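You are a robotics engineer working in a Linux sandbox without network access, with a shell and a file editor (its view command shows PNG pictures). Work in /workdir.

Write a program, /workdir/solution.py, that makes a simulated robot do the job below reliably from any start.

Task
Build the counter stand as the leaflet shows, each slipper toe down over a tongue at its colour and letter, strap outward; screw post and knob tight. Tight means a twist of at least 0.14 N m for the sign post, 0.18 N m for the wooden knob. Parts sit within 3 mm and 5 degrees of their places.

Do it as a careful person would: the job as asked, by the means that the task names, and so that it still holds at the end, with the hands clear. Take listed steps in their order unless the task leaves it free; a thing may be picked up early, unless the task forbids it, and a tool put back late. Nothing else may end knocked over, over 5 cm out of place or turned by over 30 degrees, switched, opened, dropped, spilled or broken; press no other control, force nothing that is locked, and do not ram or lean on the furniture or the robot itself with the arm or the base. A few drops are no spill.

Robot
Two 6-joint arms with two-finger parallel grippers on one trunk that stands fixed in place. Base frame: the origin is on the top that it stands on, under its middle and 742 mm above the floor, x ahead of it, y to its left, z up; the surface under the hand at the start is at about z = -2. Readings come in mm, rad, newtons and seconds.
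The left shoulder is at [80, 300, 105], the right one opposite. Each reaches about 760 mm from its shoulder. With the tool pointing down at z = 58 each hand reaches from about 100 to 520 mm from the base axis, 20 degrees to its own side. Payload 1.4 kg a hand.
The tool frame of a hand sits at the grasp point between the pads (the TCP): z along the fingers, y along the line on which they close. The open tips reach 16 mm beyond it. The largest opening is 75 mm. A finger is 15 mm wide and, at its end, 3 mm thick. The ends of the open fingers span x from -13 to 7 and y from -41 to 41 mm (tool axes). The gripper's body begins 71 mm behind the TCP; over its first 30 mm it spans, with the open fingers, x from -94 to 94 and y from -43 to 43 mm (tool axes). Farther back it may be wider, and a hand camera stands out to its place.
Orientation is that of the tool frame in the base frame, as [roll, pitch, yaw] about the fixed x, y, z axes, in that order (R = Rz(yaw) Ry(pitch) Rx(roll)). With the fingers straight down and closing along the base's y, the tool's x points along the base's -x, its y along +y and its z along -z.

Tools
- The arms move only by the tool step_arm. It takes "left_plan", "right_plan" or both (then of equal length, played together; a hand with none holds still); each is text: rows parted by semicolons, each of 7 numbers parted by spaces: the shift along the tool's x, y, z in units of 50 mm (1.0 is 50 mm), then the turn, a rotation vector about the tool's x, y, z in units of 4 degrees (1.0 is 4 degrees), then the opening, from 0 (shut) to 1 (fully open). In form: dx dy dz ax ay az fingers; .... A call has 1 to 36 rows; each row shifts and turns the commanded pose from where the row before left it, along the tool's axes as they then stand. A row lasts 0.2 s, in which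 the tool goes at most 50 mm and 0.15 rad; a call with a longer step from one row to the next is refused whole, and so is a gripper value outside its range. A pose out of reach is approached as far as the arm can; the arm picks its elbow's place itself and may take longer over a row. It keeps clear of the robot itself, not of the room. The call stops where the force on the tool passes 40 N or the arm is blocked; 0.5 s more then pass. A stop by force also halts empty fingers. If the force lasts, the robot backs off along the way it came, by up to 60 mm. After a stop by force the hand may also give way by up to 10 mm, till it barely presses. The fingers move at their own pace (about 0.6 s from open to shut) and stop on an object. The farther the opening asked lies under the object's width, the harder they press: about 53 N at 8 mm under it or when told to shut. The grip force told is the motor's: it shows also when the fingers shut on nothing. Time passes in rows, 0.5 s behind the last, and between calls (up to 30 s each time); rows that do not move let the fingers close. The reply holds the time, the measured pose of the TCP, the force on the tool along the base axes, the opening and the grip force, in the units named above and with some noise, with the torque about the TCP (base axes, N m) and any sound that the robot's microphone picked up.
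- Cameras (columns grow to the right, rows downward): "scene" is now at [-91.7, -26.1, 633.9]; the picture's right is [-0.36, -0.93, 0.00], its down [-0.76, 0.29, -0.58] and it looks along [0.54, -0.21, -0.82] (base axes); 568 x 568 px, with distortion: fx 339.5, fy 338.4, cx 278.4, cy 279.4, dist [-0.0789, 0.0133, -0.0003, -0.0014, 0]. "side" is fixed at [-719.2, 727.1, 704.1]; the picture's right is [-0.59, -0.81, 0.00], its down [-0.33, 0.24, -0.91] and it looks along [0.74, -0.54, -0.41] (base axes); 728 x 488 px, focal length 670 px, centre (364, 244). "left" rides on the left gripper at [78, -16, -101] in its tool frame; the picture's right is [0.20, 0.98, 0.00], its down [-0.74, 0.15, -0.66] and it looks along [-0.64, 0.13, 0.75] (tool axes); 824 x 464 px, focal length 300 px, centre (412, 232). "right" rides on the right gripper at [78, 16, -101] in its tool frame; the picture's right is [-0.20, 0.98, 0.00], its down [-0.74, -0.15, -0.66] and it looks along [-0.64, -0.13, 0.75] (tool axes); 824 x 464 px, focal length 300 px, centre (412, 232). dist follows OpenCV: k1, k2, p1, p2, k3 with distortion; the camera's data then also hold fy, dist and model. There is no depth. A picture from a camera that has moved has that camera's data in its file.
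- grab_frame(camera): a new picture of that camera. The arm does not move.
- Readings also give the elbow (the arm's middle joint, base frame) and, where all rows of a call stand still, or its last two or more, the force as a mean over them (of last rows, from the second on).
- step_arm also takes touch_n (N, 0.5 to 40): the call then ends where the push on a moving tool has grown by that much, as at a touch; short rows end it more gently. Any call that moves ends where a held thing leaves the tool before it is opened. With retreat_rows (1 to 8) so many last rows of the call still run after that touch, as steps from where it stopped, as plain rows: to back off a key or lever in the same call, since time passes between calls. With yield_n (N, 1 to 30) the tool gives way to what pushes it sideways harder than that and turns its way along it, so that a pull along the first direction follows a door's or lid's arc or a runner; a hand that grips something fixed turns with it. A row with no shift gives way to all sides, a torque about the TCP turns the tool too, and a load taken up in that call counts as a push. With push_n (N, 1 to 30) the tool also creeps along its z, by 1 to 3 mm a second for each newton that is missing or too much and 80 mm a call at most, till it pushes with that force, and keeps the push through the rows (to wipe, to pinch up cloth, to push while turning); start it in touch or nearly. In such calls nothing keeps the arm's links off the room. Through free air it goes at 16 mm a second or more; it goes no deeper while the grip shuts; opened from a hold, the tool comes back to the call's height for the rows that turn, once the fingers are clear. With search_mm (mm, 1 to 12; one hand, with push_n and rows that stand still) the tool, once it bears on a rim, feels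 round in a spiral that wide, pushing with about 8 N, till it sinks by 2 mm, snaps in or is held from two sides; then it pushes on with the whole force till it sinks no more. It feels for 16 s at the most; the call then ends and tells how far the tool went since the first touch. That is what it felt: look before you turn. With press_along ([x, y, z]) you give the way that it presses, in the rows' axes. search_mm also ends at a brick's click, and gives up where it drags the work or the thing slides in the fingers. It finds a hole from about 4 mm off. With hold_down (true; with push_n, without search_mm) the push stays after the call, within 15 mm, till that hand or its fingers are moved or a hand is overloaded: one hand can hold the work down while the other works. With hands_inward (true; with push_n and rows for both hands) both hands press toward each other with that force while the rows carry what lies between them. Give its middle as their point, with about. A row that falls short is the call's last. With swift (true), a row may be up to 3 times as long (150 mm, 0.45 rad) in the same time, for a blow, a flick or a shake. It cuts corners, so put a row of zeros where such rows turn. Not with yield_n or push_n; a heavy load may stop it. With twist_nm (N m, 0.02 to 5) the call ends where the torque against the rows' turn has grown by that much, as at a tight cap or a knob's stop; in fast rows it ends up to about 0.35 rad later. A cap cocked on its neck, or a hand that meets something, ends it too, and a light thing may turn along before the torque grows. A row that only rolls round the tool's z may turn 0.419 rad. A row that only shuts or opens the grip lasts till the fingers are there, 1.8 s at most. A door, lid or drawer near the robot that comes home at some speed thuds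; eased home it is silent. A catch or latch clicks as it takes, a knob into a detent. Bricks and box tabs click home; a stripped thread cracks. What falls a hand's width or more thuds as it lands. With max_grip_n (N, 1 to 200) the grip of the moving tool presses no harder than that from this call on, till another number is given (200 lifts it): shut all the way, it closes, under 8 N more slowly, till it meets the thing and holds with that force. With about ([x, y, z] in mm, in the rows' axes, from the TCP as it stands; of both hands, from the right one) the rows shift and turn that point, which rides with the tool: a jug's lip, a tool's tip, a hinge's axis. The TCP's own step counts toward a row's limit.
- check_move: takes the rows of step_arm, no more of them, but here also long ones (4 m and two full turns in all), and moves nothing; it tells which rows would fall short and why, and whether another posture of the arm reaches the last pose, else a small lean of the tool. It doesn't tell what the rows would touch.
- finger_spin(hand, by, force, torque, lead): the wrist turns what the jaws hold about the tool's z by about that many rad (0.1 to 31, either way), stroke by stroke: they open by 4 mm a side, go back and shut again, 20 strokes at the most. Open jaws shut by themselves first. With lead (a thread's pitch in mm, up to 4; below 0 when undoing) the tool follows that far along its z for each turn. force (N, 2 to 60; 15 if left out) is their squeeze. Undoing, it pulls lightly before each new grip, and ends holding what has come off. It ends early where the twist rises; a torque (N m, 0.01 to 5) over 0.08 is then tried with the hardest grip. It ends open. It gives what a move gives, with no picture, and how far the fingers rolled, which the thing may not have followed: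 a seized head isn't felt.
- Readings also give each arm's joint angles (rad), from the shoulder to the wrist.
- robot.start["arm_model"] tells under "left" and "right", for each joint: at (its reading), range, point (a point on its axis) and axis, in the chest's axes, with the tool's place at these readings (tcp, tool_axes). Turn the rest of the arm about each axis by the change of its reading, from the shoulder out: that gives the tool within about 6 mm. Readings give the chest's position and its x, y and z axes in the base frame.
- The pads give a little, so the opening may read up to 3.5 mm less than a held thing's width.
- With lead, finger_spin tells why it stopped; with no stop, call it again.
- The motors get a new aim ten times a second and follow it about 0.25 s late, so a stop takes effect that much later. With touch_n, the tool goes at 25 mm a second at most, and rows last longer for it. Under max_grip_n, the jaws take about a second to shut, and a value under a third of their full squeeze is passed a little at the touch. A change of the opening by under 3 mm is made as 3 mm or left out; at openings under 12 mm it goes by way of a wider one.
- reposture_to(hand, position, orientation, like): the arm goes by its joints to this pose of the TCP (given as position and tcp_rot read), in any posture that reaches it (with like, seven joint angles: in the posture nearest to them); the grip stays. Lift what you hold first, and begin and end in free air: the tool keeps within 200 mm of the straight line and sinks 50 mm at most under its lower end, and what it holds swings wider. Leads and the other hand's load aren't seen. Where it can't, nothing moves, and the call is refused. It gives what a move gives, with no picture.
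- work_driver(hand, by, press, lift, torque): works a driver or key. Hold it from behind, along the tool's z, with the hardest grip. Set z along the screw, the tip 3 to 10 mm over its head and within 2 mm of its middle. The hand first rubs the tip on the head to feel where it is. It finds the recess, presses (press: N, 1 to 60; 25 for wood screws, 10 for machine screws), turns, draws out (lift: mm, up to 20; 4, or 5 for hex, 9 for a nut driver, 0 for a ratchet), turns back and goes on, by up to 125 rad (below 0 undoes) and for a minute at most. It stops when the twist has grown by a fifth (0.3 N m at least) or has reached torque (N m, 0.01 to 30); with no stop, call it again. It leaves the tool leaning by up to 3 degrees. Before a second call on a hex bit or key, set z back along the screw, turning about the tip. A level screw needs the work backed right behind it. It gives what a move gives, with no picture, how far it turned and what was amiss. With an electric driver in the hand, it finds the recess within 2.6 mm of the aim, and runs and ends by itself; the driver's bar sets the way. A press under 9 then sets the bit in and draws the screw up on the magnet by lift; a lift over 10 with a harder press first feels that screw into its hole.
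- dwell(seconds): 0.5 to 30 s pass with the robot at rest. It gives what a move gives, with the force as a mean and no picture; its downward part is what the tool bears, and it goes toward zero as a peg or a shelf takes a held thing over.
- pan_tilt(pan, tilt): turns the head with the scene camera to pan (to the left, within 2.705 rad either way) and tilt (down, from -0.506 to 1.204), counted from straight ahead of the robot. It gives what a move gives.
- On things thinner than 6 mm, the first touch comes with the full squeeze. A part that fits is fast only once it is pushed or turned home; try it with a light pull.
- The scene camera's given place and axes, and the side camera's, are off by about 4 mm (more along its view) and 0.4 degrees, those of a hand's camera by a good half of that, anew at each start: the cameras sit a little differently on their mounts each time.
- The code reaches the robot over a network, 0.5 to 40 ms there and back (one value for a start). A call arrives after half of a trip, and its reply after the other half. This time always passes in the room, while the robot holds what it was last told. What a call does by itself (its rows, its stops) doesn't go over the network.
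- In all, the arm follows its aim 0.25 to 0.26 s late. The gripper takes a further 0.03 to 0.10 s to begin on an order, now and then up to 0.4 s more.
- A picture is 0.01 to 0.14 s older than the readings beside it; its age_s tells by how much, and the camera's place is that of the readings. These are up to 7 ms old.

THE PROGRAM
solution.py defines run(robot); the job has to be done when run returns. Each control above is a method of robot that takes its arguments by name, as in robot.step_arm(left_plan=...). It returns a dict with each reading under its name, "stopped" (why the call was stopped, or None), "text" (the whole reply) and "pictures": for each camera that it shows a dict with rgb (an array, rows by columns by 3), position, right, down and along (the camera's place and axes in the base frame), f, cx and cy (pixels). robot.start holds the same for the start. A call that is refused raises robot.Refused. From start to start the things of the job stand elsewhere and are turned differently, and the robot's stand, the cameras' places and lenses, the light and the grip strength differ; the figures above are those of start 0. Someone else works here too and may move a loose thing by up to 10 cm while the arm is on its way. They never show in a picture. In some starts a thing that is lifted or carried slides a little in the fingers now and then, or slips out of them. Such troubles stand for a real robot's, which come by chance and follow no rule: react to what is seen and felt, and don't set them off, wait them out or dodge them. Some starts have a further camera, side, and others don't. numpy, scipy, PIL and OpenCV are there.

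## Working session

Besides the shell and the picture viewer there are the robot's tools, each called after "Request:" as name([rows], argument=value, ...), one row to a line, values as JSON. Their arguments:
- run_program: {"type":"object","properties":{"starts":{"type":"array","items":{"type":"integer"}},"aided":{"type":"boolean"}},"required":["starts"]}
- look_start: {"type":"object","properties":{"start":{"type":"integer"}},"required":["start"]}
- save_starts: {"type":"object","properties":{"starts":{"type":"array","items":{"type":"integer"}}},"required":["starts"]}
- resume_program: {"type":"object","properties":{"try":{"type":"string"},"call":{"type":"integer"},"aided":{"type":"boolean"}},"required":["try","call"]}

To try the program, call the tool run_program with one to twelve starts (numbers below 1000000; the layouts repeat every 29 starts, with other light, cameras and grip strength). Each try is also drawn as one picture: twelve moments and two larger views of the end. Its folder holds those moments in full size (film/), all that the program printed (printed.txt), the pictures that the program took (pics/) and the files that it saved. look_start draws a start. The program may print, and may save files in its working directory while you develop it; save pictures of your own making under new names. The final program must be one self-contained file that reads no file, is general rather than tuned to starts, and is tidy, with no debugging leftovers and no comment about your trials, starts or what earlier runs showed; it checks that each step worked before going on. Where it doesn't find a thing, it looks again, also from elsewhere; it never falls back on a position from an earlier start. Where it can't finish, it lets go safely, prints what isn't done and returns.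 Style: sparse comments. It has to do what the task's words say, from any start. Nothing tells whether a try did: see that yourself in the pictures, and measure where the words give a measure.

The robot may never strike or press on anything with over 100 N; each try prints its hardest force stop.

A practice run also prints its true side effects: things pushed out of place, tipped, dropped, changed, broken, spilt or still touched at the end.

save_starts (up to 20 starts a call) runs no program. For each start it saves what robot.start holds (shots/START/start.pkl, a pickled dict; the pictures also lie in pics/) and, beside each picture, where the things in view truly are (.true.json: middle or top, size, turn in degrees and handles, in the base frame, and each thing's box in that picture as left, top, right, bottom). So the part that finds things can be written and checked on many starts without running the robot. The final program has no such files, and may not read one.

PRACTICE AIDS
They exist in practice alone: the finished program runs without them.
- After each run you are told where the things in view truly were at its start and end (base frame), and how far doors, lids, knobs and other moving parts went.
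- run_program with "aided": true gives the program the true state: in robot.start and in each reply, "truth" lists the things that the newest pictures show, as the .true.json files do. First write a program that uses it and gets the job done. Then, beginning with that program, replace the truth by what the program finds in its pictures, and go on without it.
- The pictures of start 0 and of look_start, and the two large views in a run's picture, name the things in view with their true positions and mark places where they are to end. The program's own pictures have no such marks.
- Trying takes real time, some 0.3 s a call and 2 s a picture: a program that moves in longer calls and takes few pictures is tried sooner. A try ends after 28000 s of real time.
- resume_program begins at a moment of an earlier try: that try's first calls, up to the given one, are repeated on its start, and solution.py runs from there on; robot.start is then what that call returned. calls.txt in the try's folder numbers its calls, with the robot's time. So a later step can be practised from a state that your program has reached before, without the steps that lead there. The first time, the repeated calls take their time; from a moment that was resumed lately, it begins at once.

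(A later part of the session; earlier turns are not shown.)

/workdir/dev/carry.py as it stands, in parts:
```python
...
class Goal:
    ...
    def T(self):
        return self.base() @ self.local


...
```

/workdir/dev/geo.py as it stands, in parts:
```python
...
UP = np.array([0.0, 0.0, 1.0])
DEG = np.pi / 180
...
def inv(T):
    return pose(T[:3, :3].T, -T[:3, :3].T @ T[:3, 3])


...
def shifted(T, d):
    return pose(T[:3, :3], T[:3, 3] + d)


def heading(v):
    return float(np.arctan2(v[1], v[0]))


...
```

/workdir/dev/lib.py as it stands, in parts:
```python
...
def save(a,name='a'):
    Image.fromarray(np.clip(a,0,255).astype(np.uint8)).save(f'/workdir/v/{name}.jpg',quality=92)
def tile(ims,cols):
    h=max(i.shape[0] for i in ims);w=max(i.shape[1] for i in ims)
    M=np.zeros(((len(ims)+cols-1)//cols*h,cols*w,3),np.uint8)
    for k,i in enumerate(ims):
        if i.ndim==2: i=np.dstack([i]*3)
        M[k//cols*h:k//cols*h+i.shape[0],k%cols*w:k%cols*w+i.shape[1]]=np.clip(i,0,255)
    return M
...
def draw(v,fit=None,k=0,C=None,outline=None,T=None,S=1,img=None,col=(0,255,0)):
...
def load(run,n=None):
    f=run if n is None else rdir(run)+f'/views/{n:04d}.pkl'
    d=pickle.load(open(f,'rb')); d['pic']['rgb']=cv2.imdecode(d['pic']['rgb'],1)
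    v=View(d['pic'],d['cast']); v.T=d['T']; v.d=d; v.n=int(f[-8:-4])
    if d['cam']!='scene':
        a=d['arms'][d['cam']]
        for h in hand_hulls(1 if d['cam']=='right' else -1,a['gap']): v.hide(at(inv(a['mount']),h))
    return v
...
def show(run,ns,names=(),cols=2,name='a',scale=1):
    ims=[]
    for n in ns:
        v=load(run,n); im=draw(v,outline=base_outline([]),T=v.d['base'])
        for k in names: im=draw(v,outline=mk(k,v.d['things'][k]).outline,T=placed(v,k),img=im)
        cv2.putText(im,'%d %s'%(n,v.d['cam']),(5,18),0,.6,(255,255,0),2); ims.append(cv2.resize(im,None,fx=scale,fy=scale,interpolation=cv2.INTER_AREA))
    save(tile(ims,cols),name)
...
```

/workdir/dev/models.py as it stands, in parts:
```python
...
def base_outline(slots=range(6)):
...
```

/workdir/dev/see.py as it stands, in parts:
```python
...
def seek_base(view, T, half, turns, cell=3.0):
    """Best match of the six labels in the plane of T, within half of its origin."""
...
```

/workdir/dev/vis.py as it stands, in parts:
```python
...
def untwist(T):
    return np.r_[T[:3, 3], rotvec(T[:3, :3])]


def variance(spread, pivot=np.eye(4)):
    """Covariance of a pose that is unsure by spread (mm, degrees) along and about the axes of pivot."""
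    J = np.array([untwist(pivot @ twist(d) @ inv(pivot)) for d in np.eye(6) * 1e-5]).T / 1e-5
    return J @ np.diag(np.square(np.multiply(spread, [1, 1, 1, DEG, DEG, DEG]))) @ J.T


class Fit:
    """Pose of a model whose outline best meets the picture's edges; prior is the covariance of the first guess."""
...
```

```bash
cd /workdir/dev; sed -n 1,8p /workdir/runs/035_start73/log.txt | cut -c1-200; sed -n 60,135p /workdir/runs/035_start73/log.txt | grep -v seek | cut -c1-170; cat lib.py | head -80; cat devtools.py t15.py ttrue.py
```

```text
   0.0 CHECKPOINT 0 looking over the table cpu 0
  20.7   pic 10 scene looking over the table
  22.3   pic 12 scene looking over the table
  23.9   pic 14 scene looking over the table
  31.3 stand 0.95 leaflet 0.36 [474.4 519.5 -8.3] 0.02
  31.3   seek rack 0.70/0.94 0.70/0.93 0.06/0.11 0.06/0.13
  31.3   seek rack 0.65/0.88 0.66/0.88 0.06/0.18 0.06/0.18
  31.3   seek rack 0.07/0.26 0.07/0.27 0.05/0.21 0.05/0.22
  67.5 CHECKPOINT 52 
  67.5 TROUBLE the right hand's camera does not find the base
  92.2   pic 63 scene looking over the table
  93.8   pic 65 scene looking over the table
  95.3   pic 67 scene looking over the table
 102.8 stand 0.94 leaflet 0.36 [474.0 519.3 -8.2] 0.02
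 107.7   pic 73 right looking over the table
 107.7 right mount 0.99 [0.02 0.03 -0.27 0.00 0.00 0.00 -0.07]
 109.1   pic 75 right looking over the table
 109.1 right mount 1.00 [-0.60 -0.14 0.83 0.00 -0.00 -0.00 -0.13]
 116.5   pic 78 right looking over the table
 116.5   base right True 184 0.98 [0.08 0.09 0.01 -0.07 0.03 0.05 -0.01] 3.34
 124.3   pic 81 right looking over the table
 124.3   base right True 237 0.99 [0.03 0.07 0.01 -0.07 0.00 -0.01 0.02] 4.23
 126.8   pic 84 right looking over the table
 126.8   base right True 257 0.98 [0.05 -0.05 -0.01 0.00 0.01 0.00 0.03] 3.80
 131.9   pic 87 right looking over the table
 131.9   base right True 284 0.99 [-0.02 0.01 -0.01 -0.00 -0.03 0.00 0.03] 7.43
 137.3   pic 90 right looking over the table
 137.3   base right True 199 0.96 [0.03 -0.04 0.07 0.10 -0.02 0.01 0.03] 0.87
 145.9   pic 94 right looking over the table
 145.9   base right True 214 0.97 [0.08 -0.07 0.08 0.02 -0.04 0.02 0.04] 5.74
 156.1   pic 99 left looking over the table
 156.1 left mount 0.98 [1.1 -0.8 0.7 -0.0 -0.0 -0.0 -0.0]
 157.4   pic 101 left looking over the table
 157.4 left mount 1.00 [-0.31 0.14 0.38 -0.00 -0.00 0.00 -0.08]
 161.8   pic 104 left looking over the table
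 161.8   base left True 247 0.99 [0.06 0.01 0.03 0.02 0.07 -0.02 0.08] 8.19
 171.4   pic 108 left looking over the table
 171.4   base left True 245 0.99 [0.01 0.01 0.01 -0.01 -0.00 0.00 0.08] 10.16
 174.4   pic 111 left looking over the table
 174.4   base left True 269 0.98 [0.05 -0.01 0.03 -0.02 0.04 0.00 0.05] 3.49
 181.9   pic 114 left looking over the table
 181.9   base left True 221 0.99 [-0.00 -0.02 -0.01 -0.01 0.01 -0.00 0.12] 2.05
 185.4   pic 117 left looking over the table
 185.4   base left True 262 0.98 [0.04 0.02 0.04 -0.00 -0.02 -0.00 0.14] 3.01
 188.9   pic 120 left looking over the table
 188.9   base left True 212 0.97 [0.06 -0.01 -0.01 -0.01 0.04 -0.01 0.11] 5.06
 191.9   pic 123 left looking over the table
 191.9   base left False 0 0.00 [0.00 0.00 0.00 0.00 0.00 0.00 0.00] 5.06
 191.9 lean tongue 1 0.92 0.81 0.14 [-0.0 -0.5 -0.0 -2.9 -0.0 -0.1]
 191.9 lean tongue 2 0.00 0.90 0.98 [-0.0 -0.0 -0.0 3.0 0.0 -0.1]
 191.9 lean tongue 3 0.00 0.78 0.87 [-0.0 0.2 -0.0 2.9 0.0 -0.1]
 191.9 lean tongue 4 0.96 0.53 0.00 [-0.2 -0.5 -0.1 -2.9 -0.1 0.1]
 191.9 lean tongue 5 0.95 0.34 0.00 [-0.0 -0.3 -0.1 -2.9 0.0 0.1]
import os,sys,pickle,glob,time
for _f in 'geo kin plan vis models parts see arm scout carry job'.split():
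    _p=f'/workdir/dev/{_f}.py'
    if os.path.exists(_p): exec(compile(open(_p).read(),_p,'exec'))
from PIL import Image
np.set_printoptions(precision=2,suppress=True,linewidth=170)
def save(a,name='a'):
    Image.fromarray(np.clip(a,0,255).astype(np.uint8)).save(f'/workdir/v/{name}.jpg',quality=92)
def tile(ims,cols):
    h=max(i.shape[0] for i in ims);w=max(i.shape[1] for i in ims)
    M=np.zeros(((len(ims)+cols-1)//cols*h,cols*w,3),np.uint8)
    for k,i in enumerate(ims):
        if i.ndim==2: i=np.dstack([i]*3)
        M[k//cols*h:k//cols*h+i.shape[0],k%cols*w:k%cols*w+i.shape[1]]=np.clip(i,0,255)
    return M
def tget(tr,n): return [t for t in tr if n in t['name']]
def tpose(t): return pose(rz(t['yaw']*DEG),t['centre'])
def draw(v,fit=None,k=0,C=None,outline=None,T=None,S=1,img=None,col=(0,255,0)):
    im=cv2.resize(np.clip(v.rgb*np.where(v.hidden,.8,1)[...,None],0,255).astype(np.uint8),None,fx=S,fy=S,interpolation=cv2.INTER_CUBIC) if img is None else img
    C=v.T if C is None else C
    if T is None and fit is not None: T=fit.T
    def dots(uv,c):
        for u in np.clip((uv+.5)*S-.5,-99,9999): cv2.circle(im,tuple(u.round().astype(int)),1 if S>1 else 0,c,-1)
    if outline:
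        M=inv(C)@T
        for g in outline(inv(M)[:3,3]): dots(v.pixels(at(M,g[1])),col)
    if fit is not None: dots(fit.hits,(255,0,0))
    return im
def rdir(run): return sorted(glob.glob(f'/workdir/runs/{run}*'),key=len)[0]
def load(run,n=None):
    f=run if n is None else rdir(run)+f'/views/{n:04d}.pkl'
    d=pickle.load(open(f,'rb')); d['pic']['rgb']=cv2.imdecode(d['pic']['rgb'],1)
    v=View(d['pic'],d['cast']); v.T=d['T']; v.d=d; v.n=int(f[-8:-4])
    if d['cam']!='scene':
        a=d['arms'][d['cam']]
        for h in hand_hulls(1 if d['cam']=='right' else -1,a['gap']): v.hide(at(inv(a['mount']),h))
    return v
def tagged(run,tag):
    return [f for f in sorted(glob.glob(rdir(run)+'/views/*.pkl')) if tag in pickle.load(open(f,'rb'))['tag']]
def sends(run):
    f=open(rdir(run)+'/sends.pkl','rb'); S=[]
    while True:
        try: S.append(pickle.load(f))
        except EOFError: return S
def plot(series,w=400,h=260,title=''):
    im=np.full((h,w,3),255,np.uint8); X=np.concatenate([s[0] for s in series]);Y=np.concatenate([s[1] for s in series])
    x0,x1,y0,y1=X.min(),X.max()+1e-9,Y.min(),Y.max()+1e-9
    f=lambda x,y:(int(30+(x-x0)/(x1-x0)*(w-40)),int(h-18-(y-y0)/(y1-y0)*(h-36)))
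    if y0<0<y1: cv2.line(im,f(x0,0),f(x1,0),(180,180,180))
    for k,s in enumerate(series):
        for x,y in zip(*s[:2]): cv2.circle(im,f(x,y),2,[(255,0,0),(0,0,255),(0,160,0),(200,120,0),(160,0,160),(0,160,160)][k%6],-1)
    for t,p in ((title,(w//3,12)),('%.3g'%y1,(0,20)),('%.3g'%y0,(0,h-20)),('%.3g'%x0,(25,h-3)),('%.3g'%x1,(w-45,h-3))): cv2.putText(im,t,p,0,.38,(0,0,0))
    return im

_TH={}
def mk(k,s):
    if k not in _TH: _TH[k]=Rack([]) if k=='rack' else Tongue(k) if 'tongue' in k else Slipper(k,k.split()[0]) if ' ' in k else globals()[k.capitalize()]()
    t=_TH[k]
    if s.get('foot'): t.shape(t.model(t.colour,s['foot']))
    return t
def placed(v,k):
    s=v.d['things'][k]; return v.d['arms'][s['hand']]['T']@s['grip'] if s['hand'] else s['T']
def show(run,ns,names=(),cols=2,name='a',scale=1):
    ims=[]
    for n in ns:
        v=load(run,n); im=draw(v,outline=base_outline([]),T=v.d['base'])
        for k in names: im=draw(v,outline=mk(k,v.d['things'][k]).outline,T=placed(v,k),img=im)
        cv2.putText(im,'%d %s'%(n,v.d['cam']),(5,18),0,.6,(255,255,0),2); ims.append(cv2.resize(im,None,fx=scale,fy=scale,interpolation=cv2.INTER_AREA))
    save(tile(ims,cols),name)
def zoom(run,ns,names,centre,half=70,S=4,cols=2,name='a',raw=False):
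    ims=[]
    for n in ns:
        v=load(run,n); im=draw(v,S=S) if raw else draw(v,outline=base_outline([]),T=v.d['base'],S=S)
        for k in names: im=draw(v,outline=mk(k,v.d['things'][k]).outline,T=placed(v,k),img=im,S=S)
        c=np.clip(v.project(centre(v)).round().astype(int),half,[v.w-half,v.h-half])
        im=im[(c[1]-half)*S:(c[1]+half)*S,(c[0]-half)*S:(c[0]+half)*S].copy()
        cv2.putText(im,'%d %s'%(n,v.d['cam']),(5,18),0,.6,(255,255,0),2); ims.append(im)
    save(tile(ims,cols),name)
def cpload(run,n): return pickle.load(open(rdir(run)+f'/cp{n}.pkl','rb'))
def rigat(run,n):

# ---- development only ----
import pickle, os, time, traceback
_LOG = open('log.txt', 'w'); _RIG = []
def _f(x):
    if isinstance(x, np.ndarray): return '[' + ' '.join(('%.1f' if np.abs(x).max() > 1.01 else '%.2f') % v for v in x.ravel()) + ']'
    if isinstance(x, (float, np.floating)): return '%.2f' % x
    return str(x)
def note(*a):
    if a[0] == 'TROUBLE' and _RIG: checkpoint(_RIG[0])
    _LOG.write('%6.1f ' % (_RIG[0].reply['time_s'] if _RIG else 0) + ' '.join(map(_f, a)) + '\n'); _LOG.flush()
class _Count:
    def __init__(s, r): s._r = r; s.n = 0; s.truth = r.start.get('truth'); s.start = r.start; s.Refused = r.Refused
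    def __getattr__(s, k):
        f = getattr(s._r, k)
        def g(**a):
            s.n += 1
            r = f(**a)
            if r.get('truth'): s.truth = r['truth']
            for key in r:
                if key not in s.start and not any(w in key for w in ('mean force', 'joints allow', 'taken', 'truth', 'in reach')): note('   reply:', key, r[key])
            return r
        return g
_init = Rig.__init__
def _init2(self, robot, pics=None):
    robot = _Count(robot)
    if pics: robot.start = dict(robot.start, pictures={k: dict(p, rgb=np.full(p['rgb'], 99, np.uint8)) for k, p in pics.items()})
    _init(self, robot); _RIG[:] = [self]; os.makedirs('views', exist_ok=True); self.tag = ''
Rig.__init__ = _init2
def _record(self, view, pic, arm):
    n = view.n = self.robot.n
    p = dict(pic); p['rgb'] = cv2.imencode('.jpg', p['rgb'], [cv2.IMWRITE_JPEG_QUALITY, 98, cv2.IMWRITE_JPEG_SAMPLING_FACTOR, cv2.IMWRITE_JPEG_SAMPLING_FACTOR_444])[1]
    pickle.dump(dict(pic=p, T=view.T, cam=arm.name if arm else 'scene', base=self.cal.base(), tag=self.tag, truth=self.robot.truth, cast=arm.cast if arm else None,
        arms={a.name: dict(T=a.T, q=a.q, mount=a.mount(), gap=a.gap) for a in self.arms},
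        things={k: dict(T=t.T, grip=t.grip, hand=t.hand.name if t.hand else None, foot=getattr(t, 'foot', None)) for k, t in self.things.items()}), open('views/%04d.pkl' % n, 'wb'))
    note('  pic', n, arm.name if arm else 'scene', self.tag)
Rig.record = _record
def tget(n): return [t for t in _RIG[0].robot.truth if n in t['name']]
def tpose(t): return pose(rz(t['yaw'] * DEG), t['centre'])
def safe(f):
    def g(robot):
        try: f(robot)
        except BaseException:
            t = traceback.format_exc(); note(t); print('CRASH', t[-400:])
    return g
_send = Arm.send; _SENDS = open('sends.pkl', 'wb')
def _send2(self, aims, rest=1, **o):
    a0, r0 = self.aim.copy(), self.reading.copy()
    r = _send(self, aims, rest, **o)
    pickle.dump(dict(arm=self.name, n=self.rig.robot.n, a0=a0, r0=r0, aims=np.array(aims), aim=self.aim, reading=self.reading, F=self.force, M=self.torque, o=o, stop=r, text=self.rig.reply['text'], gap=self.gap), _SENDS); _SENDS.flush()
    return r
Arm.send = _send2

def _state(o, skip): return {k: v for k, v in vars(o).items() if k not in skip}
def checkpoint(rig, label=''):
    d = dict(cal=vars(rig.cal), rig=_state(rig, ('robot', 'cal', 'arms', 'things', 'reply', 'resting', 'views')),
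             arms=[dict(_state(a, ('rig', 'chain', 'motors', 'drive', 'blank', 'held')), drive=vars(a.drive)) for a in rig.arms],
             things={k: dict(_state(t, ('outline', 'hand', 'hands', 'grasps', 'widths', 'costs', 'pieces', 'points', 'bulk', 'cloud', 'kinds', 'misses')), kind=type(t).__name__, seats={o.name: T for o, T in t.seats.items()}, hand=t.hand and t.hand.name) for k, t in rig.things.items()})
    pickle.dump(d, open('cp%d.pkl' % rig.robot.n, 'wb')); note('CHECKPOINT', rig.robot.n, label)
def restore(robot):
    import base64, zlib
    d = pickle.loads(zlib.decompress(base64.b64decode(_CP))); rig = Rig(robot, d['pics']); rig.robot.n = d['n']; rig.robot.truth = rig.robot.truth or []
    vars(rig.cal).update(d['cal']); vars(rig).update(d['rig'])
    for a, s in zip(rig.arms, d['arms']): vars(a.drive).update(s.pop('drive')); vars(a).update(s); a.set_limits(); a.chain.stance = a.stance(); note('restored', a.name, (a.reading - (a.read(robot.start) or a.reading)) * 1000)
    for k, s in d['things'].items():
        kind, hand = s.pop('kind'), s.pop('hand')
        t = rig.things[k]; seats = s.pop('seats'); s.pop('misses', 0)
        vars(t).update(s)
        if kind == 'Slipper': t.wear(t.foot)
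        if kind == 'Rack': t.fill({rig.things[n]: T for n, T in seats.items()})
        if hand: t.hand = rig.arms[hand == 'right']; t.hand.held = t
    return rig
def run(robot):
    rig = restore(robot) if '_CP' in globals() else Rig(robot)
    job = Job(rig); done = getattr(rig, 'done', 0); th = rig.things
    job.tongues, job.slippers = ({k: th[n] for k, n in d.items()} for d in getattr(rig, 'jobstate', ({}, {})))
    for i, (name, step, a) in enumerate(job.steps()):
        if i < done: continue
        rig.tag, rig.done, rig.jobstate = name, i, [{k: t.name for k, t in d.items()} for d in (job.tongues, job.slippers)]
        checkpoint(rig, '%s cpu %d' % (name, time.process_time()))
        reason = job.attempt(step, a)
        if i > 5 and i != 7: true(rig, name.split()[1] if i > 13 or i == 6 else name.split()[3])
        if reason: print('STOP', name, reason); break
    job.clear_hands(); note('END'); true(rig)
def true(rig, key=''):
    robot = rig.robot
    if not robot.start.get('truth') and not robot.truth: return
    B = rig.cal.base(); rig.call('pan_tilt', pan=heading(B[:3, 3]), tilt=.8); robot.grab_frame(camera='scene')
    if tget('base'): rig.B0 = shifted(tpose(tget('base')[0]), [0, 0, 8])
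    for t in tget(key) if hasattr(rig, 'B0') else []:
        p = at(inv(rig.B0), t['centre'])
        if np.hypot(*p[:2]) < 130:
            k = round(heading(p) / DEG / 60) % 6; p = rz(-k * 60 * DEG) @ p if np.hypot(*p[:2]) > 30 else p
            note('TRUE', t['name'], k, p, 'yaw', (t['yaw'] - heading(rig.B0[:3, 0]) / DEG + 15) % 30 - 15, 'tilt', t['tilt'])
```

```bash
cd /workdir/dev; cat > q.py <<'E'
from lib import *
show('035_start73',[25,28,31,40,78,81],scale=0.7)
for n in (14,25,78,94):
    v=load('035_start73',n); print(n,v.d['base'][:3,3],heading(v.d['base'][:3,0])/DEG,[ (t['centre'],t['yaw']) for t in v.d['truth'] if 'base' in t['name']])
E
python3 q.py; cat see.py vis.py
```

```text
14 [2000.    0.   28.] 0.0 [([522.0, 144.0, 12.0], 179.0)]
25 [511.52 142.6   19.73] 179.54358258657112 [([522.0, 144.0, 12.0], 179.0)]
78 [511.27 142.53  19.79] 179.54476340252705 [([522.0, 144.0, 12.0], 179.0)]
94 [505.83 146.25  21.84] 178.834815492633 [([522.0, 144.0, 12.0], 179.0)]
def top_view(view, name, T, half, cell):
    g = np.arange(-half, half + cell / 2, cell)
    X, Y = np.meshgrid(g, g)
    C = at(inv(view.T) @ T, np.stack([X, Y, 0 * X], -1))
    uv = view.pixels(C)
    return sample(view.map(name), uv), view.shows(uv) & (C[..., 2] > 30)


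def label_stamp(colour, turn, cell):
    n = int(130 / cell)
    stamp = np.zeros((2 * n + 1, 2 * n + 1), np.float32)
    for pad, value in ((7, -0.7), (0, 1)):
        for k in range(6):
            if PLACES[k][0] == colour:
                P = [[94 - pad, -24 - pad, 0], [118 + pad, -24 - pad, 0], [118 + pad, 24 + pad, 0], [94 - pad, 24 + pad, 0]]
                P = at(pose(rz(turn + k * 60 * DEG)), P)[:, :2] / cell + n
                cv2.fillConvexPoly(stamp, (P * 16).round().astype(np.int32), value, shift=4)
    return stamp


def seek_base(view, T, half, turns, cell=3.0):
    """Best match of the six labels in the plane of T, within half of its origin."""
    tops = {c: np.multiply(*top_view(view, c, T, half + 130, cell)) for c in ("purple", "teal", "orange")}
    best = (-1, T)
    for turn in turns:
        score = sum(np.sqrt(np.maximum(cv2.matchTemplate(top, label_stamp(c, turn, cell), cv2.TM_CCORR), 0))
                    for c, top in tops.items()) * cell / (3 * 48)
        _, peak, _, where = cv2.minMaxLoc(score)
        if peak > best[0]:
            x, y = (np.array(where) + int(130 / cell)) * cell - half - 130
            best = (peak, T @ pose(rz(turn), [x, y, 0]))
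    return best


def seek_leaflet(view, floor, rng):
    """Pose of the leaflet's foot, by its title and figures."""
    P = np.mgrid[0:1, -205:206:10, 5:300:10].reshape(3, -1).T
    ink = np.any([(P[:, 1] > a) & (P[:, 1] < b) & (P[:, 2] > c) & (P[:, 2] < d) for a, b, c, d in LEAFLET_INK], 0)
    P, dark = at(LEAFLET_LEAN, P), view.map("dark")
    dark = np.minimum(cv2.morphologyEx(dark, cv2.MORPH_TOPHAT, np.ones((31, 31))), 0.9)

    def scores(X, some, blur):
        uv = view.project(P[some] @ spin(2, -X[:, 2]) + np.column_stack([X[:, :2], np.full(len(X), floor)])[:, None])
        seen = sample(cv2.GaussianBlur(dark, (0, 0), blur), uv) * view.shows(uv)
        return seen[:, ink[some]].mean(1) - 0.5 * seen[:, ink[some]].std(1) - seen[:, ~ink[some]].mean(1)

    few = np.r_[np.flatnonzero(ink)[::7], np.flatnonzero(~ink)[::31]]
    X = np.mgrid[300:800:16, -800:800:16, -0.6:0.61:0.08].reshape(3, -1).T
    value = np.concatenate([scores(part, few, 3) for part in np.array_split(X, 8)])
    for size in (1, 0.6, 0.3, 0.15):
        X = np.repeat(X[np.argsort(-value)[:30]], 20, 0) + rng.normal(size=(600, 3)) * [9, 9, 0.05] * size
        value = scores(X, slice(None), 1 + 1.5 * size)
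    x, y, turn = X[value.argmax()]
    return value.max(), pose(rz(turn), [x, y, floor])


def stencil(view, thing, T):
    """Weights of the pixels in and round the thing's silhouette, and the place of their corner in the picture."""
    loops = [view.project(at(T, P)) for colour, P in thing.pieces if colour]
    lo, hi = (np.clip(f(np.vstack(loops), 0), -150, [view.w + 150, view.h + 150]) for f in (np.min, np.max))
    rim = int(2 + (hi - lo).min() / 15)
    lo = lo.astype(int) - rim - 2
    inside = np.zeros((hi - lo + rim + 3).astype(int)[::-1], np.uint8)
    for loop in loops:
        cv2.fillConvexPoly(inside, cv2.convexHull(np.clip((loop - lo) * 8, -3e4, 3e4).astype(np.int32)), 1, shift=3)
    weights = 1.6 * inside - 0.6 * cv2.dilate(inside, np.ones((2 * rim + 1,) * 2))
    return (weights / max(np.abs(weights).sum(), 1)).astype(np.float32), lo


def agreement(view, thing, T, evidence, slide=0):
    """How well the silhouette covers the evidence when it may slide by so many pixels, and the pose where it does."""
    weights, lo = stencil(view, thing, T)
    size = np.array(weights.shape[::-1]) + 2 * slide
    window = cv2.warpAffine(evidence, np.column_stack([np.eye(2), slide - lo]), tuple(size.tolist()), flags=cv2.INTER_NEAREST)
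    _, peak, _, where = cv2.minMaxLoc(cv2.matchTemplate(window, weights, cv2.TM_CCORR))
    middle = at(T, thing.middle)
    return peak, shifted(T, view.on_level(view.project(middle) + where - slide, middle[2])[0] - middle)


def guesses(view, thing, evidence, rests, level):
    """Poses at which the thing would explain a patch of its colour, best first."""
    count, _, stats, middles = cv2.connectedComponentsWithStats(cv2.medianBlur((evidence > 0.2).astype(np.uint8), 3))
    found = []
    for k in 1 + np.argsort(-stats[1:, 4])[:8]:
        p = view.on_level(middles[k], level(np.zeros(3)) + 20)[0]
        for rest in rests:
            z = level(p) + at(rest, thing.middle)[2]
            spot = view.on_level(middles[k], z)[0]
            for turn in np.arange(0, 1 if thing.swings and abs(rest[2, 2]) > 0.99 else 360, 12) * DEG:
                T = pose(rz(turn) @ rest[:3, :3], spot) @ pose(p=-thing.middle)
                weights = stencil(view, thing, T)[0]
                if stats[k, 4] < 0.1 * (weights > 0).sum():
                    break
                peak, T = agreement(view, thing, T, evidence, int(max(*weights.shape, *stats[k, 2:4])) // 2)
                found.append(agreement(view, thing, T, evidence, 3) if peak > 0.15 else (peak, T))
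    return sorted((f for f in found if f[0] > 0.2), key=lambda f: -f[0])
# Pictures and model fitting.

HUES = {"orange": (26, 12, 0.42), "purple": (263, 28, 0.15), "teal": (176, 22, 0.24), "pink": (349, 18, 0.22),
        "wood": (32, 13, 0.25)}


def ramp(x, a, b):
    return np.clip((x - a) / (b - a), 0, 1)


def sample(img, uv):
    uv = np.clip(uv, -9, 9000).astype(np.float32)
    return cv2.remap(img, uv[..., 0], uv[..., 1], cv2.INTER_LINEAR, borderMode=cv2.BORDER_REPLICATE)


def colour_cast(rgb):
    x = rgb[::4, ::4].reshape(-1, 3)
    x = np.log(x[(x.max(1) < 245) & (x.min(1) > 35)].astype(float))
    c, m = x - x.mean(1, keepdims=True), np.zeros(3)
    for r in (0.3, 0.15, 0.08, 0.08):
        near = np.linalg.norm(c - m, axis=1) < r
        if near.sum() > 50:
            m = np.median(c[near], 0)
    return m


class View:
    def __init__(self, pic, cast=None):
        rgb = np.asarray(pic["rgb"])
        self.rgb = rgb * np.exp(-(colour_cast(rgb) if cast is None else cast)).astype(np.float32)
        self.h, self.w = rgb.shape[:2]
        self.f = np.array([pic["f"], pic.get("fy", pic["f"])], float)
        self.c = np.array([pic["cx"], pic["cy"]], float) - 0.5
        self.dist = np.array(pic.get("dist", np.zeros(5)), float)
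        self.told = self.T = pose(axes(pic["along"], np.array(pic["down"], float)), pic["position"])
        self.hidden = np.zeros((self.h, self.w), bool)
        self.soft = cv2.GaussianBlur(self.rgb, (0, 0), 0.7)
        self.hsv = cv2.cvtColor(cv2.GaussianBlur(self.rgb, (0, 0), 0.9), cv2.COLOR_RGB2HSV)
        self.maps = {}

    def map(self, name):
        """How much each pixel looks like the named colour."""
        if name not in self.maps:
            h, s, v = np.moveaxis(self.hsv, -1, 0)
            if name in ("dark", "light"):
                m = np.log(self.soft.mean(2) + 8) * (1.5 if name == "light" else -1.5)
            else:
                hue, width, sat = HUES[name]
                m = ramp(np.abs((h - hue + 180) % 360 - 180), width * 1.3, width * 0.7)
                m = m * ramp(s, sat * 0.7, sat * 1.3) * ramp(v, 10, 24)
            self.maps[name] = m.astype(np.float32)
        return self.maps[name]

    def pixels(self, P):
        z = np.maximum(P[..., 2], 5.0)
        x, y = P[..., 0] / z, P[..., 1] / z
        if self.dist.any():
            k1, k2, p1, p2, k3 = self.dist
            r = np.minimum(x * x + y * y, 3.0)
            x, y = x * k + 2 * p1 * x * y + p2 * (r + 2 * x * x), y * k + 2 * p2 * x * y + p1 * (r + 2 * y * y)
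        return np.stack([x, y], -1) * self.f + self.c

    def project(self, P):
        return self.pixels(at(inv(self.T), P))

    def rays(self, uv):
        xy = (np.asarray(uv, float).reshape(-1, 2) - self.c) / self.f
        if self.dist.any():
            xy = cv2.undistortPoints(xy[:, None], np.eye(3), self.dist)[:, 0]
        return np.column_stack([xy, np.ones(len(xy))]) @ self.T[:3, :3].T

    def on_level(self, uv, z):
        d = self.rays(uv)
        return self.T[:3, 3] + d * ((z - self.T[2, 3]) / np.minimum(d[:, 2:], -1e-3))

    def shows(self, uv, edge=2):
        u, v = uv[..., 0], uv[..., 1]
        ok = (u >= edge) & (u < self.w - 1 - edge) & (v >= edge) & (v < self.h - 1 - edge)
        return ok & ~self.hidden[np.where(ok, v + 0.5, 0).astype(int), np.where(ok, u + 0.5, 0).astype(int)]

    def hide(self, P, grow=3, mask=None):
        """Leave out what lies behind the convex hull of these points (camera frame)."""
        if (P[:, 2] > 20).any():
            mask = self.hidden.view(np.uint8) if mask is None else mask
            hull = cv2.convexHull(np.clip(self.pixels(P), -4000, 4000).round().astype(np.int32))
            cv2.fillConvexPoly(mask, hull, 1)
            cv2.polylines(mask, [hull], True, 1, 2 * grow)


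def match_edges(view, M, outline, reach):
    """Seek the picture's edge across each outline point. M places the model in the camera frame."""
    found, shown = [], 0
    steps = np.arange(-np.ceil(reach) - 3, np.ceil(reach) + 3.1, 0.5)
    for colour, P, along, out in outline(inv(M)[:3, 3]):
        C = at(M, P)
        uv = view.pixels(C)
        t = view.pixels(C + 0.2 * along @ M[:3, :3].T) - uv
        t /= np.linalg.norm(t, axis=1, keepdims=True) + 1e-9
        n = t[:, ::-1] * [1, -1]
        n *= np.where(((view.pixels(C + 0.2 * out @ M[:3, :3].T) - uv) * n).sum(1) < 0, -1, 1)[:, None]
        keep = view.shows(uv) & (C[:, 2] > 20)
        if not keep.any():
            continue
        P, uv, t, n = P[keep], uv[keep], t[keep], n[keep]
        shown += len(P)
        line = uv[:, None] + steps[:, None] * n[:, None]
        rgb = sum(sample(view.soft, line + k * t[:, None]) for k in (-1, 0, 1)) / 3
        like = sample(view.map(colour), line)
        slope = np.linalg.norm(rgb[:, 6:-4] - rgb[:, 4:-6], axis=2)
        drop = np.clip(like[:, 1:-9] - like[:, 9:-1], 0, 1)[:, 1:-1]
        a, b, c = slope[:, :-2], slope[:, 1:-1], slope[:, 2:]
        s = steps[6:-6]
        score = np.sqrt(b) * drop * (drop > 0.15) * (b >= a) * (b > c) * np.exp(-0.7 * (s / reach) ** 2)
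        k, i = score.argmax(1), np.arange(len(P))
        a, b, c = a[i, k], b[i, k], c[i, k]
        hit = uv + n * (s[k] + 0.25 * (a - c) / np.minimum(a - 2 * b + c, -1e-6))[:, None]
        ok = (score[i, k] > 0.3) & view.shows(hit)
        found.append((P[ok], hit[ok], n[ok]))
    if not found:
        return np.zeros((0, 3)), np.zeros((0, 2)), np.zeros((0, 2)), 0
    return (*map(np.vstack, zip(*found)), shown)


def twist(x):
    return pose(rot(x[3:6]), x[:3])


def untwist(T):
    return np.r_[T[:3, 3], rotvec(T[:3, :3])]


def variance(spread, pivot=np.eye(4)):
    """Covariance of a pose that is unsure by spread (mm, degrees) along and about the axes of pivot."""
    J = np.array([untwist(pivot @ twist(d) @ inv(pivot)) for d in np.eye(6) * 1e-5]).T / 1e-5
    return J @ np.diag(np.square(np.multiply(spread, [1, 1, 1, DEG, DEG, DEG]))) @ J.T


class Fit:
    """Pose of a model whose outline best meets the picture's edges; prior is the covariance of the first guess."""

    def __init__(self, outline, view, guess, prior, reach=8):
        stiff = np.diag([0] * 6 + [1 / 0.4 ** 2])
        stiff[:6, :6] = np.linalg.inv(prior + variance([0.01] * 6))
        nudge = np.array([1e-2] * 3 + [1e-4] * 3 + [1e-2])
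        x, M = np.zeros(7), inv(view.T) @ guess

        def misses(x):
            return ((view.pixels(at(M @ twist(x), P)) - hit) * n).sum(1) + x[6]

        for reach in [r for r in (24, 16, 10, 6, 4, 3, 2) if r <= max(reach * 1.3, 3)]:
            P, hit, n, self.shown = match_edges(view, M @ twist(x), outline, reach)
            for scale in (0.8, 0.4, 0.3):
                r = misses(x)
                J = np.array([(misses(x + d) - r) / e for d, e in zip(np.diag(nudge), nudge)]).T
                w = 1 / (1 + (r / max(scale * reach, 0.6)) ** 2) ** 2 / max(1.0, 0.5 * reach) ** 2
                H = J.T @ (J * w[:, None]) + stiff
                x = x - np.linalg.solve(H, J.T @ (w * r) + stiff @ x)
        self.x, self.T, self.hits = x, guess @ twist(x), hit
        self.cover = np.linalg.inv(H)[:6, :6]
        self.info, self.pull = np.linalg.inv(self.cover) - stiff[:6, :6], (stiff @ x)[:6]
        self.met = float(np.exp(-0.5 * (misses(x) / 1.2) ** 2).sum())
        self.share = self.met / max(self.shown, 1)
        self.sharp = float(np.exp(-0.5 * (misses(x) / 0.6) ** 2).sum()) / max(self.shown, 1)
```

View /workdir/v/a.jpg

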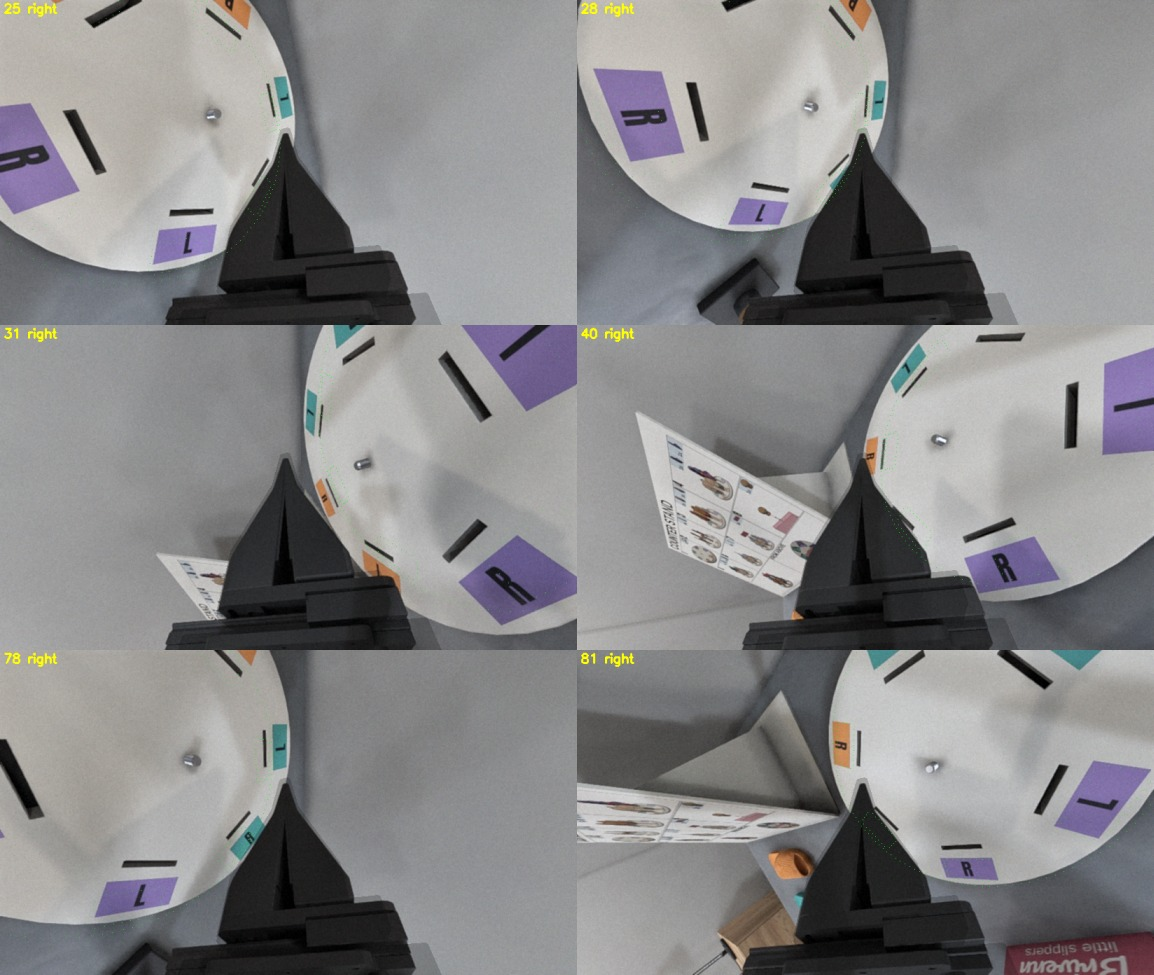

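```bash
cd /workdir/dev; cat > q.py <<'E'
from lib import *
ims=[]
for n in (25,28,31,34,37,40,43,46,49,52,78):
    v=load('035_start73',n); B=v.d['base']
    pk,g=seek_base(v,B,110,[0])
    f1=Fit(base_outline([]),v,g,variance([15,15,15,4,4,4]),12)
    f2=Fit(base_outline(list(range(6))),v,f1.T,variance([5,5,5,1,1,1]),4)
    # alternative: several heights and turns
    best=max((seek_base(v,shifted(B,z*UP),110,np.array([-5,0,5])*DEG) for z in (-30,-15,0,15,30)),key=lambda f:f[0])
    f3=Fit(base_outline([]),v,best[1],variance([15,15,15,4,4,4]),12)
    f4=Fit(base_outline(list(range(6))),v,f3.T,variance([5,5,5,1,1,1]),4)
    f5=Fit(base_outline([]),v,g,variance([25,25,25,6,6,6]),24)
    f6=Fit(base_outline(list(range(6))),v,f5.T,variance([5,5,5,1,1,1]),4)
    f7=Fit(base_outline([]),v,best[1],variance([25,25,25,6,6,6]),24)
    f8=Fit(base_outline(list(range(6))),v,f7.T,variance([5,5,5,1,1,1]),4)
    print(n,'%.2f %.2f %.2f | %.2f %.2f | %.2f | %.2f'%(pk,f1.share,f2.share,best[0],f4.share,f6.share,f8.share),untwist(inv(B)@f8.T)*[1,1,1,57,57,57],v.T[2,3]-B[2,3])
    if n in (25,31): ims.append(draw(v,outline=base_outline([]),T=B,S=2)[::1,::1])
save(cv2.resize(tile(ims,2),None,fx=.4,fy=.4,interpolation=cv2.INTER_AREA))
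E
python3 q.py; sed -n 1,60p models.py
```

```text
25 0.41 0.31 0.26 | 0.60 0.98 | 0.26 | 0.98 [ -1.56 -14.08  19.22  -0.83   3.82   0.7 ] 174.27209858702543
28 0.42 0.32 0.28 | 0.60 0.99 | 0.28 | 0.99 [ -4.26 -15.32  17.66  -0.88   3.73   1.32] 178.48249295929983
31 0.47 0.23 0.16 | 0.70 0.95 | 0.96 | 0.96 [  3.42 -13.1   16.41  -1.01   2.07   0.19] 123.13453208521354
34 0.38 0.26 0.19 | 0.61 0.97 | 0.18 | 0.97 [ -4.03 -18.49  20.91  -1.74   3.73   1.32] 201.01959383893677
37 0.49 0.07 0.05 | 0.75 0.97 | 0.97 | 0.97 [ -4.14 -17.91  19.86  -1.64   3.47   1.22] 216.411122756506
40 0.42 0.43 0.41 | 0.62 0.44 | 0.98 | 0.98 [  4.36 -13.82  19.06  -1.43   2.24   0.18] 167.87110298982313
43 0.43 0.27 0.17 | 0.68 0.97 | 0.20 | 0.97 [ -2.42 -16.7   21.4   -1.65   3.27   0.95] 197.91861191618523
46 0.44 0.30 0.20 | 0.69 0.96 | 0.20 | 0.96 [ -3.32 -17.04  20.24  -1.58   3.66   1.19] 192.8618463589982
49 0.42 0.44 0.35 | 0.62 0.98 | 0.98 | 0.98 [ -7.09 -20.52  19.66  -1.98   3.89   1.67] 207.49438389663538
52 0.43 0.26 0.16 | 0.63 0.96 | 0.18 | 0.96 [ -2.35 -18.16  17.95  -1.54   3.36   1.26] 184.8028824019871
78 0.47 0.99 0.98 | 0.57 0.98 | 0.97 | 0.98 [ -3.33 -14.32  15.74  -0.74   3.88   1.17] 166.51495685211987
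# Shapes of the parts (mm). An outline function takes the eye's place in the part's frame and gives groups of
# (colour, points, direction along the edge, direction out of the colour).

def polygon_edges(loop, step, trim=0.0):
    loop = np.array(loop, float)
    rows = []
    for a, b in zip(loop, np.roll(loop, -1, 0)):
        length, t = np.linalg.norm(b - a), unit(b - a)
        out = (a + b) / 2 - loop.mean(0)
        n = max(int((length - 2 * trim) / step), 1)
        for s in trim + (np.arange(n) + 0.5) / n * (length - 2 * trim):
            rows.append([a + s * t, t, unit(out - out.dot(t) * t)])
    return tuple(np.moveaxis(np.array(rows), 1, 0))


def corners(lo, hi):
    return np.array([[x, y, z] for x in (lo[0], hi[0]) for y in (lo[1], hi[1]) for z in (lo[2], hi[2])], float)


def ring(radius, z, n):
    a = np.arange(n) * 2 * np.pi / n
    out = np.column_stack([np.cos(a), np.sin(a), 0 * a])
    return out * radius + [0, 0, z], np.cross(UP, out), out


# The stand's frame lies in the middle of the base's top, x toward the first place.
PLACES = [("purple", "R"), ("purple", "L"), ("teal", "R"), ("teal", "L"), ("orange", "R"), ("orange", "L")]
BASE_R, BASE_H, SLOT_R = 125.0, 28.0, 82.0


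def patch(k, r0, r1, half, step, z=0.0):
    return polygon_edges(at(pose(rz(k * 60 * DEG)), [[r0, -half, z], [r1, -half, z], [r1, half, z], [r0, half, z]]),
                         step, 2)


LABEL_EDGES = [(c, *map(np.vstack, zip(*[patch(k, 94, 118, 24, 5, 0.3) for k in range(6) if PLACES[k][0] == c])))
               for c in ("purple", "teal", "orange")]
SLOT_EDGES = [patch(k, SLOT_R - 2.4, SLOT_R + 2.4, 18.4, 4) for k in range(6)]


def base_outline(slots=range(6)):
    def outline(eye):
        P, t, out = ring(BASE_R - 0.15, 0, 120)
        far = ((eye - P) * out).sum(1) < 0
        groups = LABEL_EDGES + [("light", P[far], t[far], out[far])]
        if len(slots):
            groups.append(("dark", *map(np.vstack, zip(*[SLOT_EDGES[k] for k in slots]))))
        return groups
    return outline


# Finger edges of the right hand, y from the pad outward; the left hand is its mirror image.
FINGER_EDGES = {
    1: [([-13.9, -0.2, 8.9], [-42.1, 1.0, -31.0], -1), ([7.7, 1.9, 12.3], [7.7, 5.7, -8.7], 1),
        ([8.1, 7.1, -15.6], [8.1, 19.2, -44.5], 1)],
    -1: [([-13.6, 0.8, 8.7], [-42.5, 1.0, -30.6], -1), ([8.1, 1.45, 12.3], [8.1, 5.25, -8.7], 1),
         ([8.4, 6.6, -15.8], [8.4, 18.7, -44.7], 1), ([-0.1, 0.2, 15.4], [-7.8, 0.2, 12.1], -1)]}


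def finger_outline(side, gap):
```

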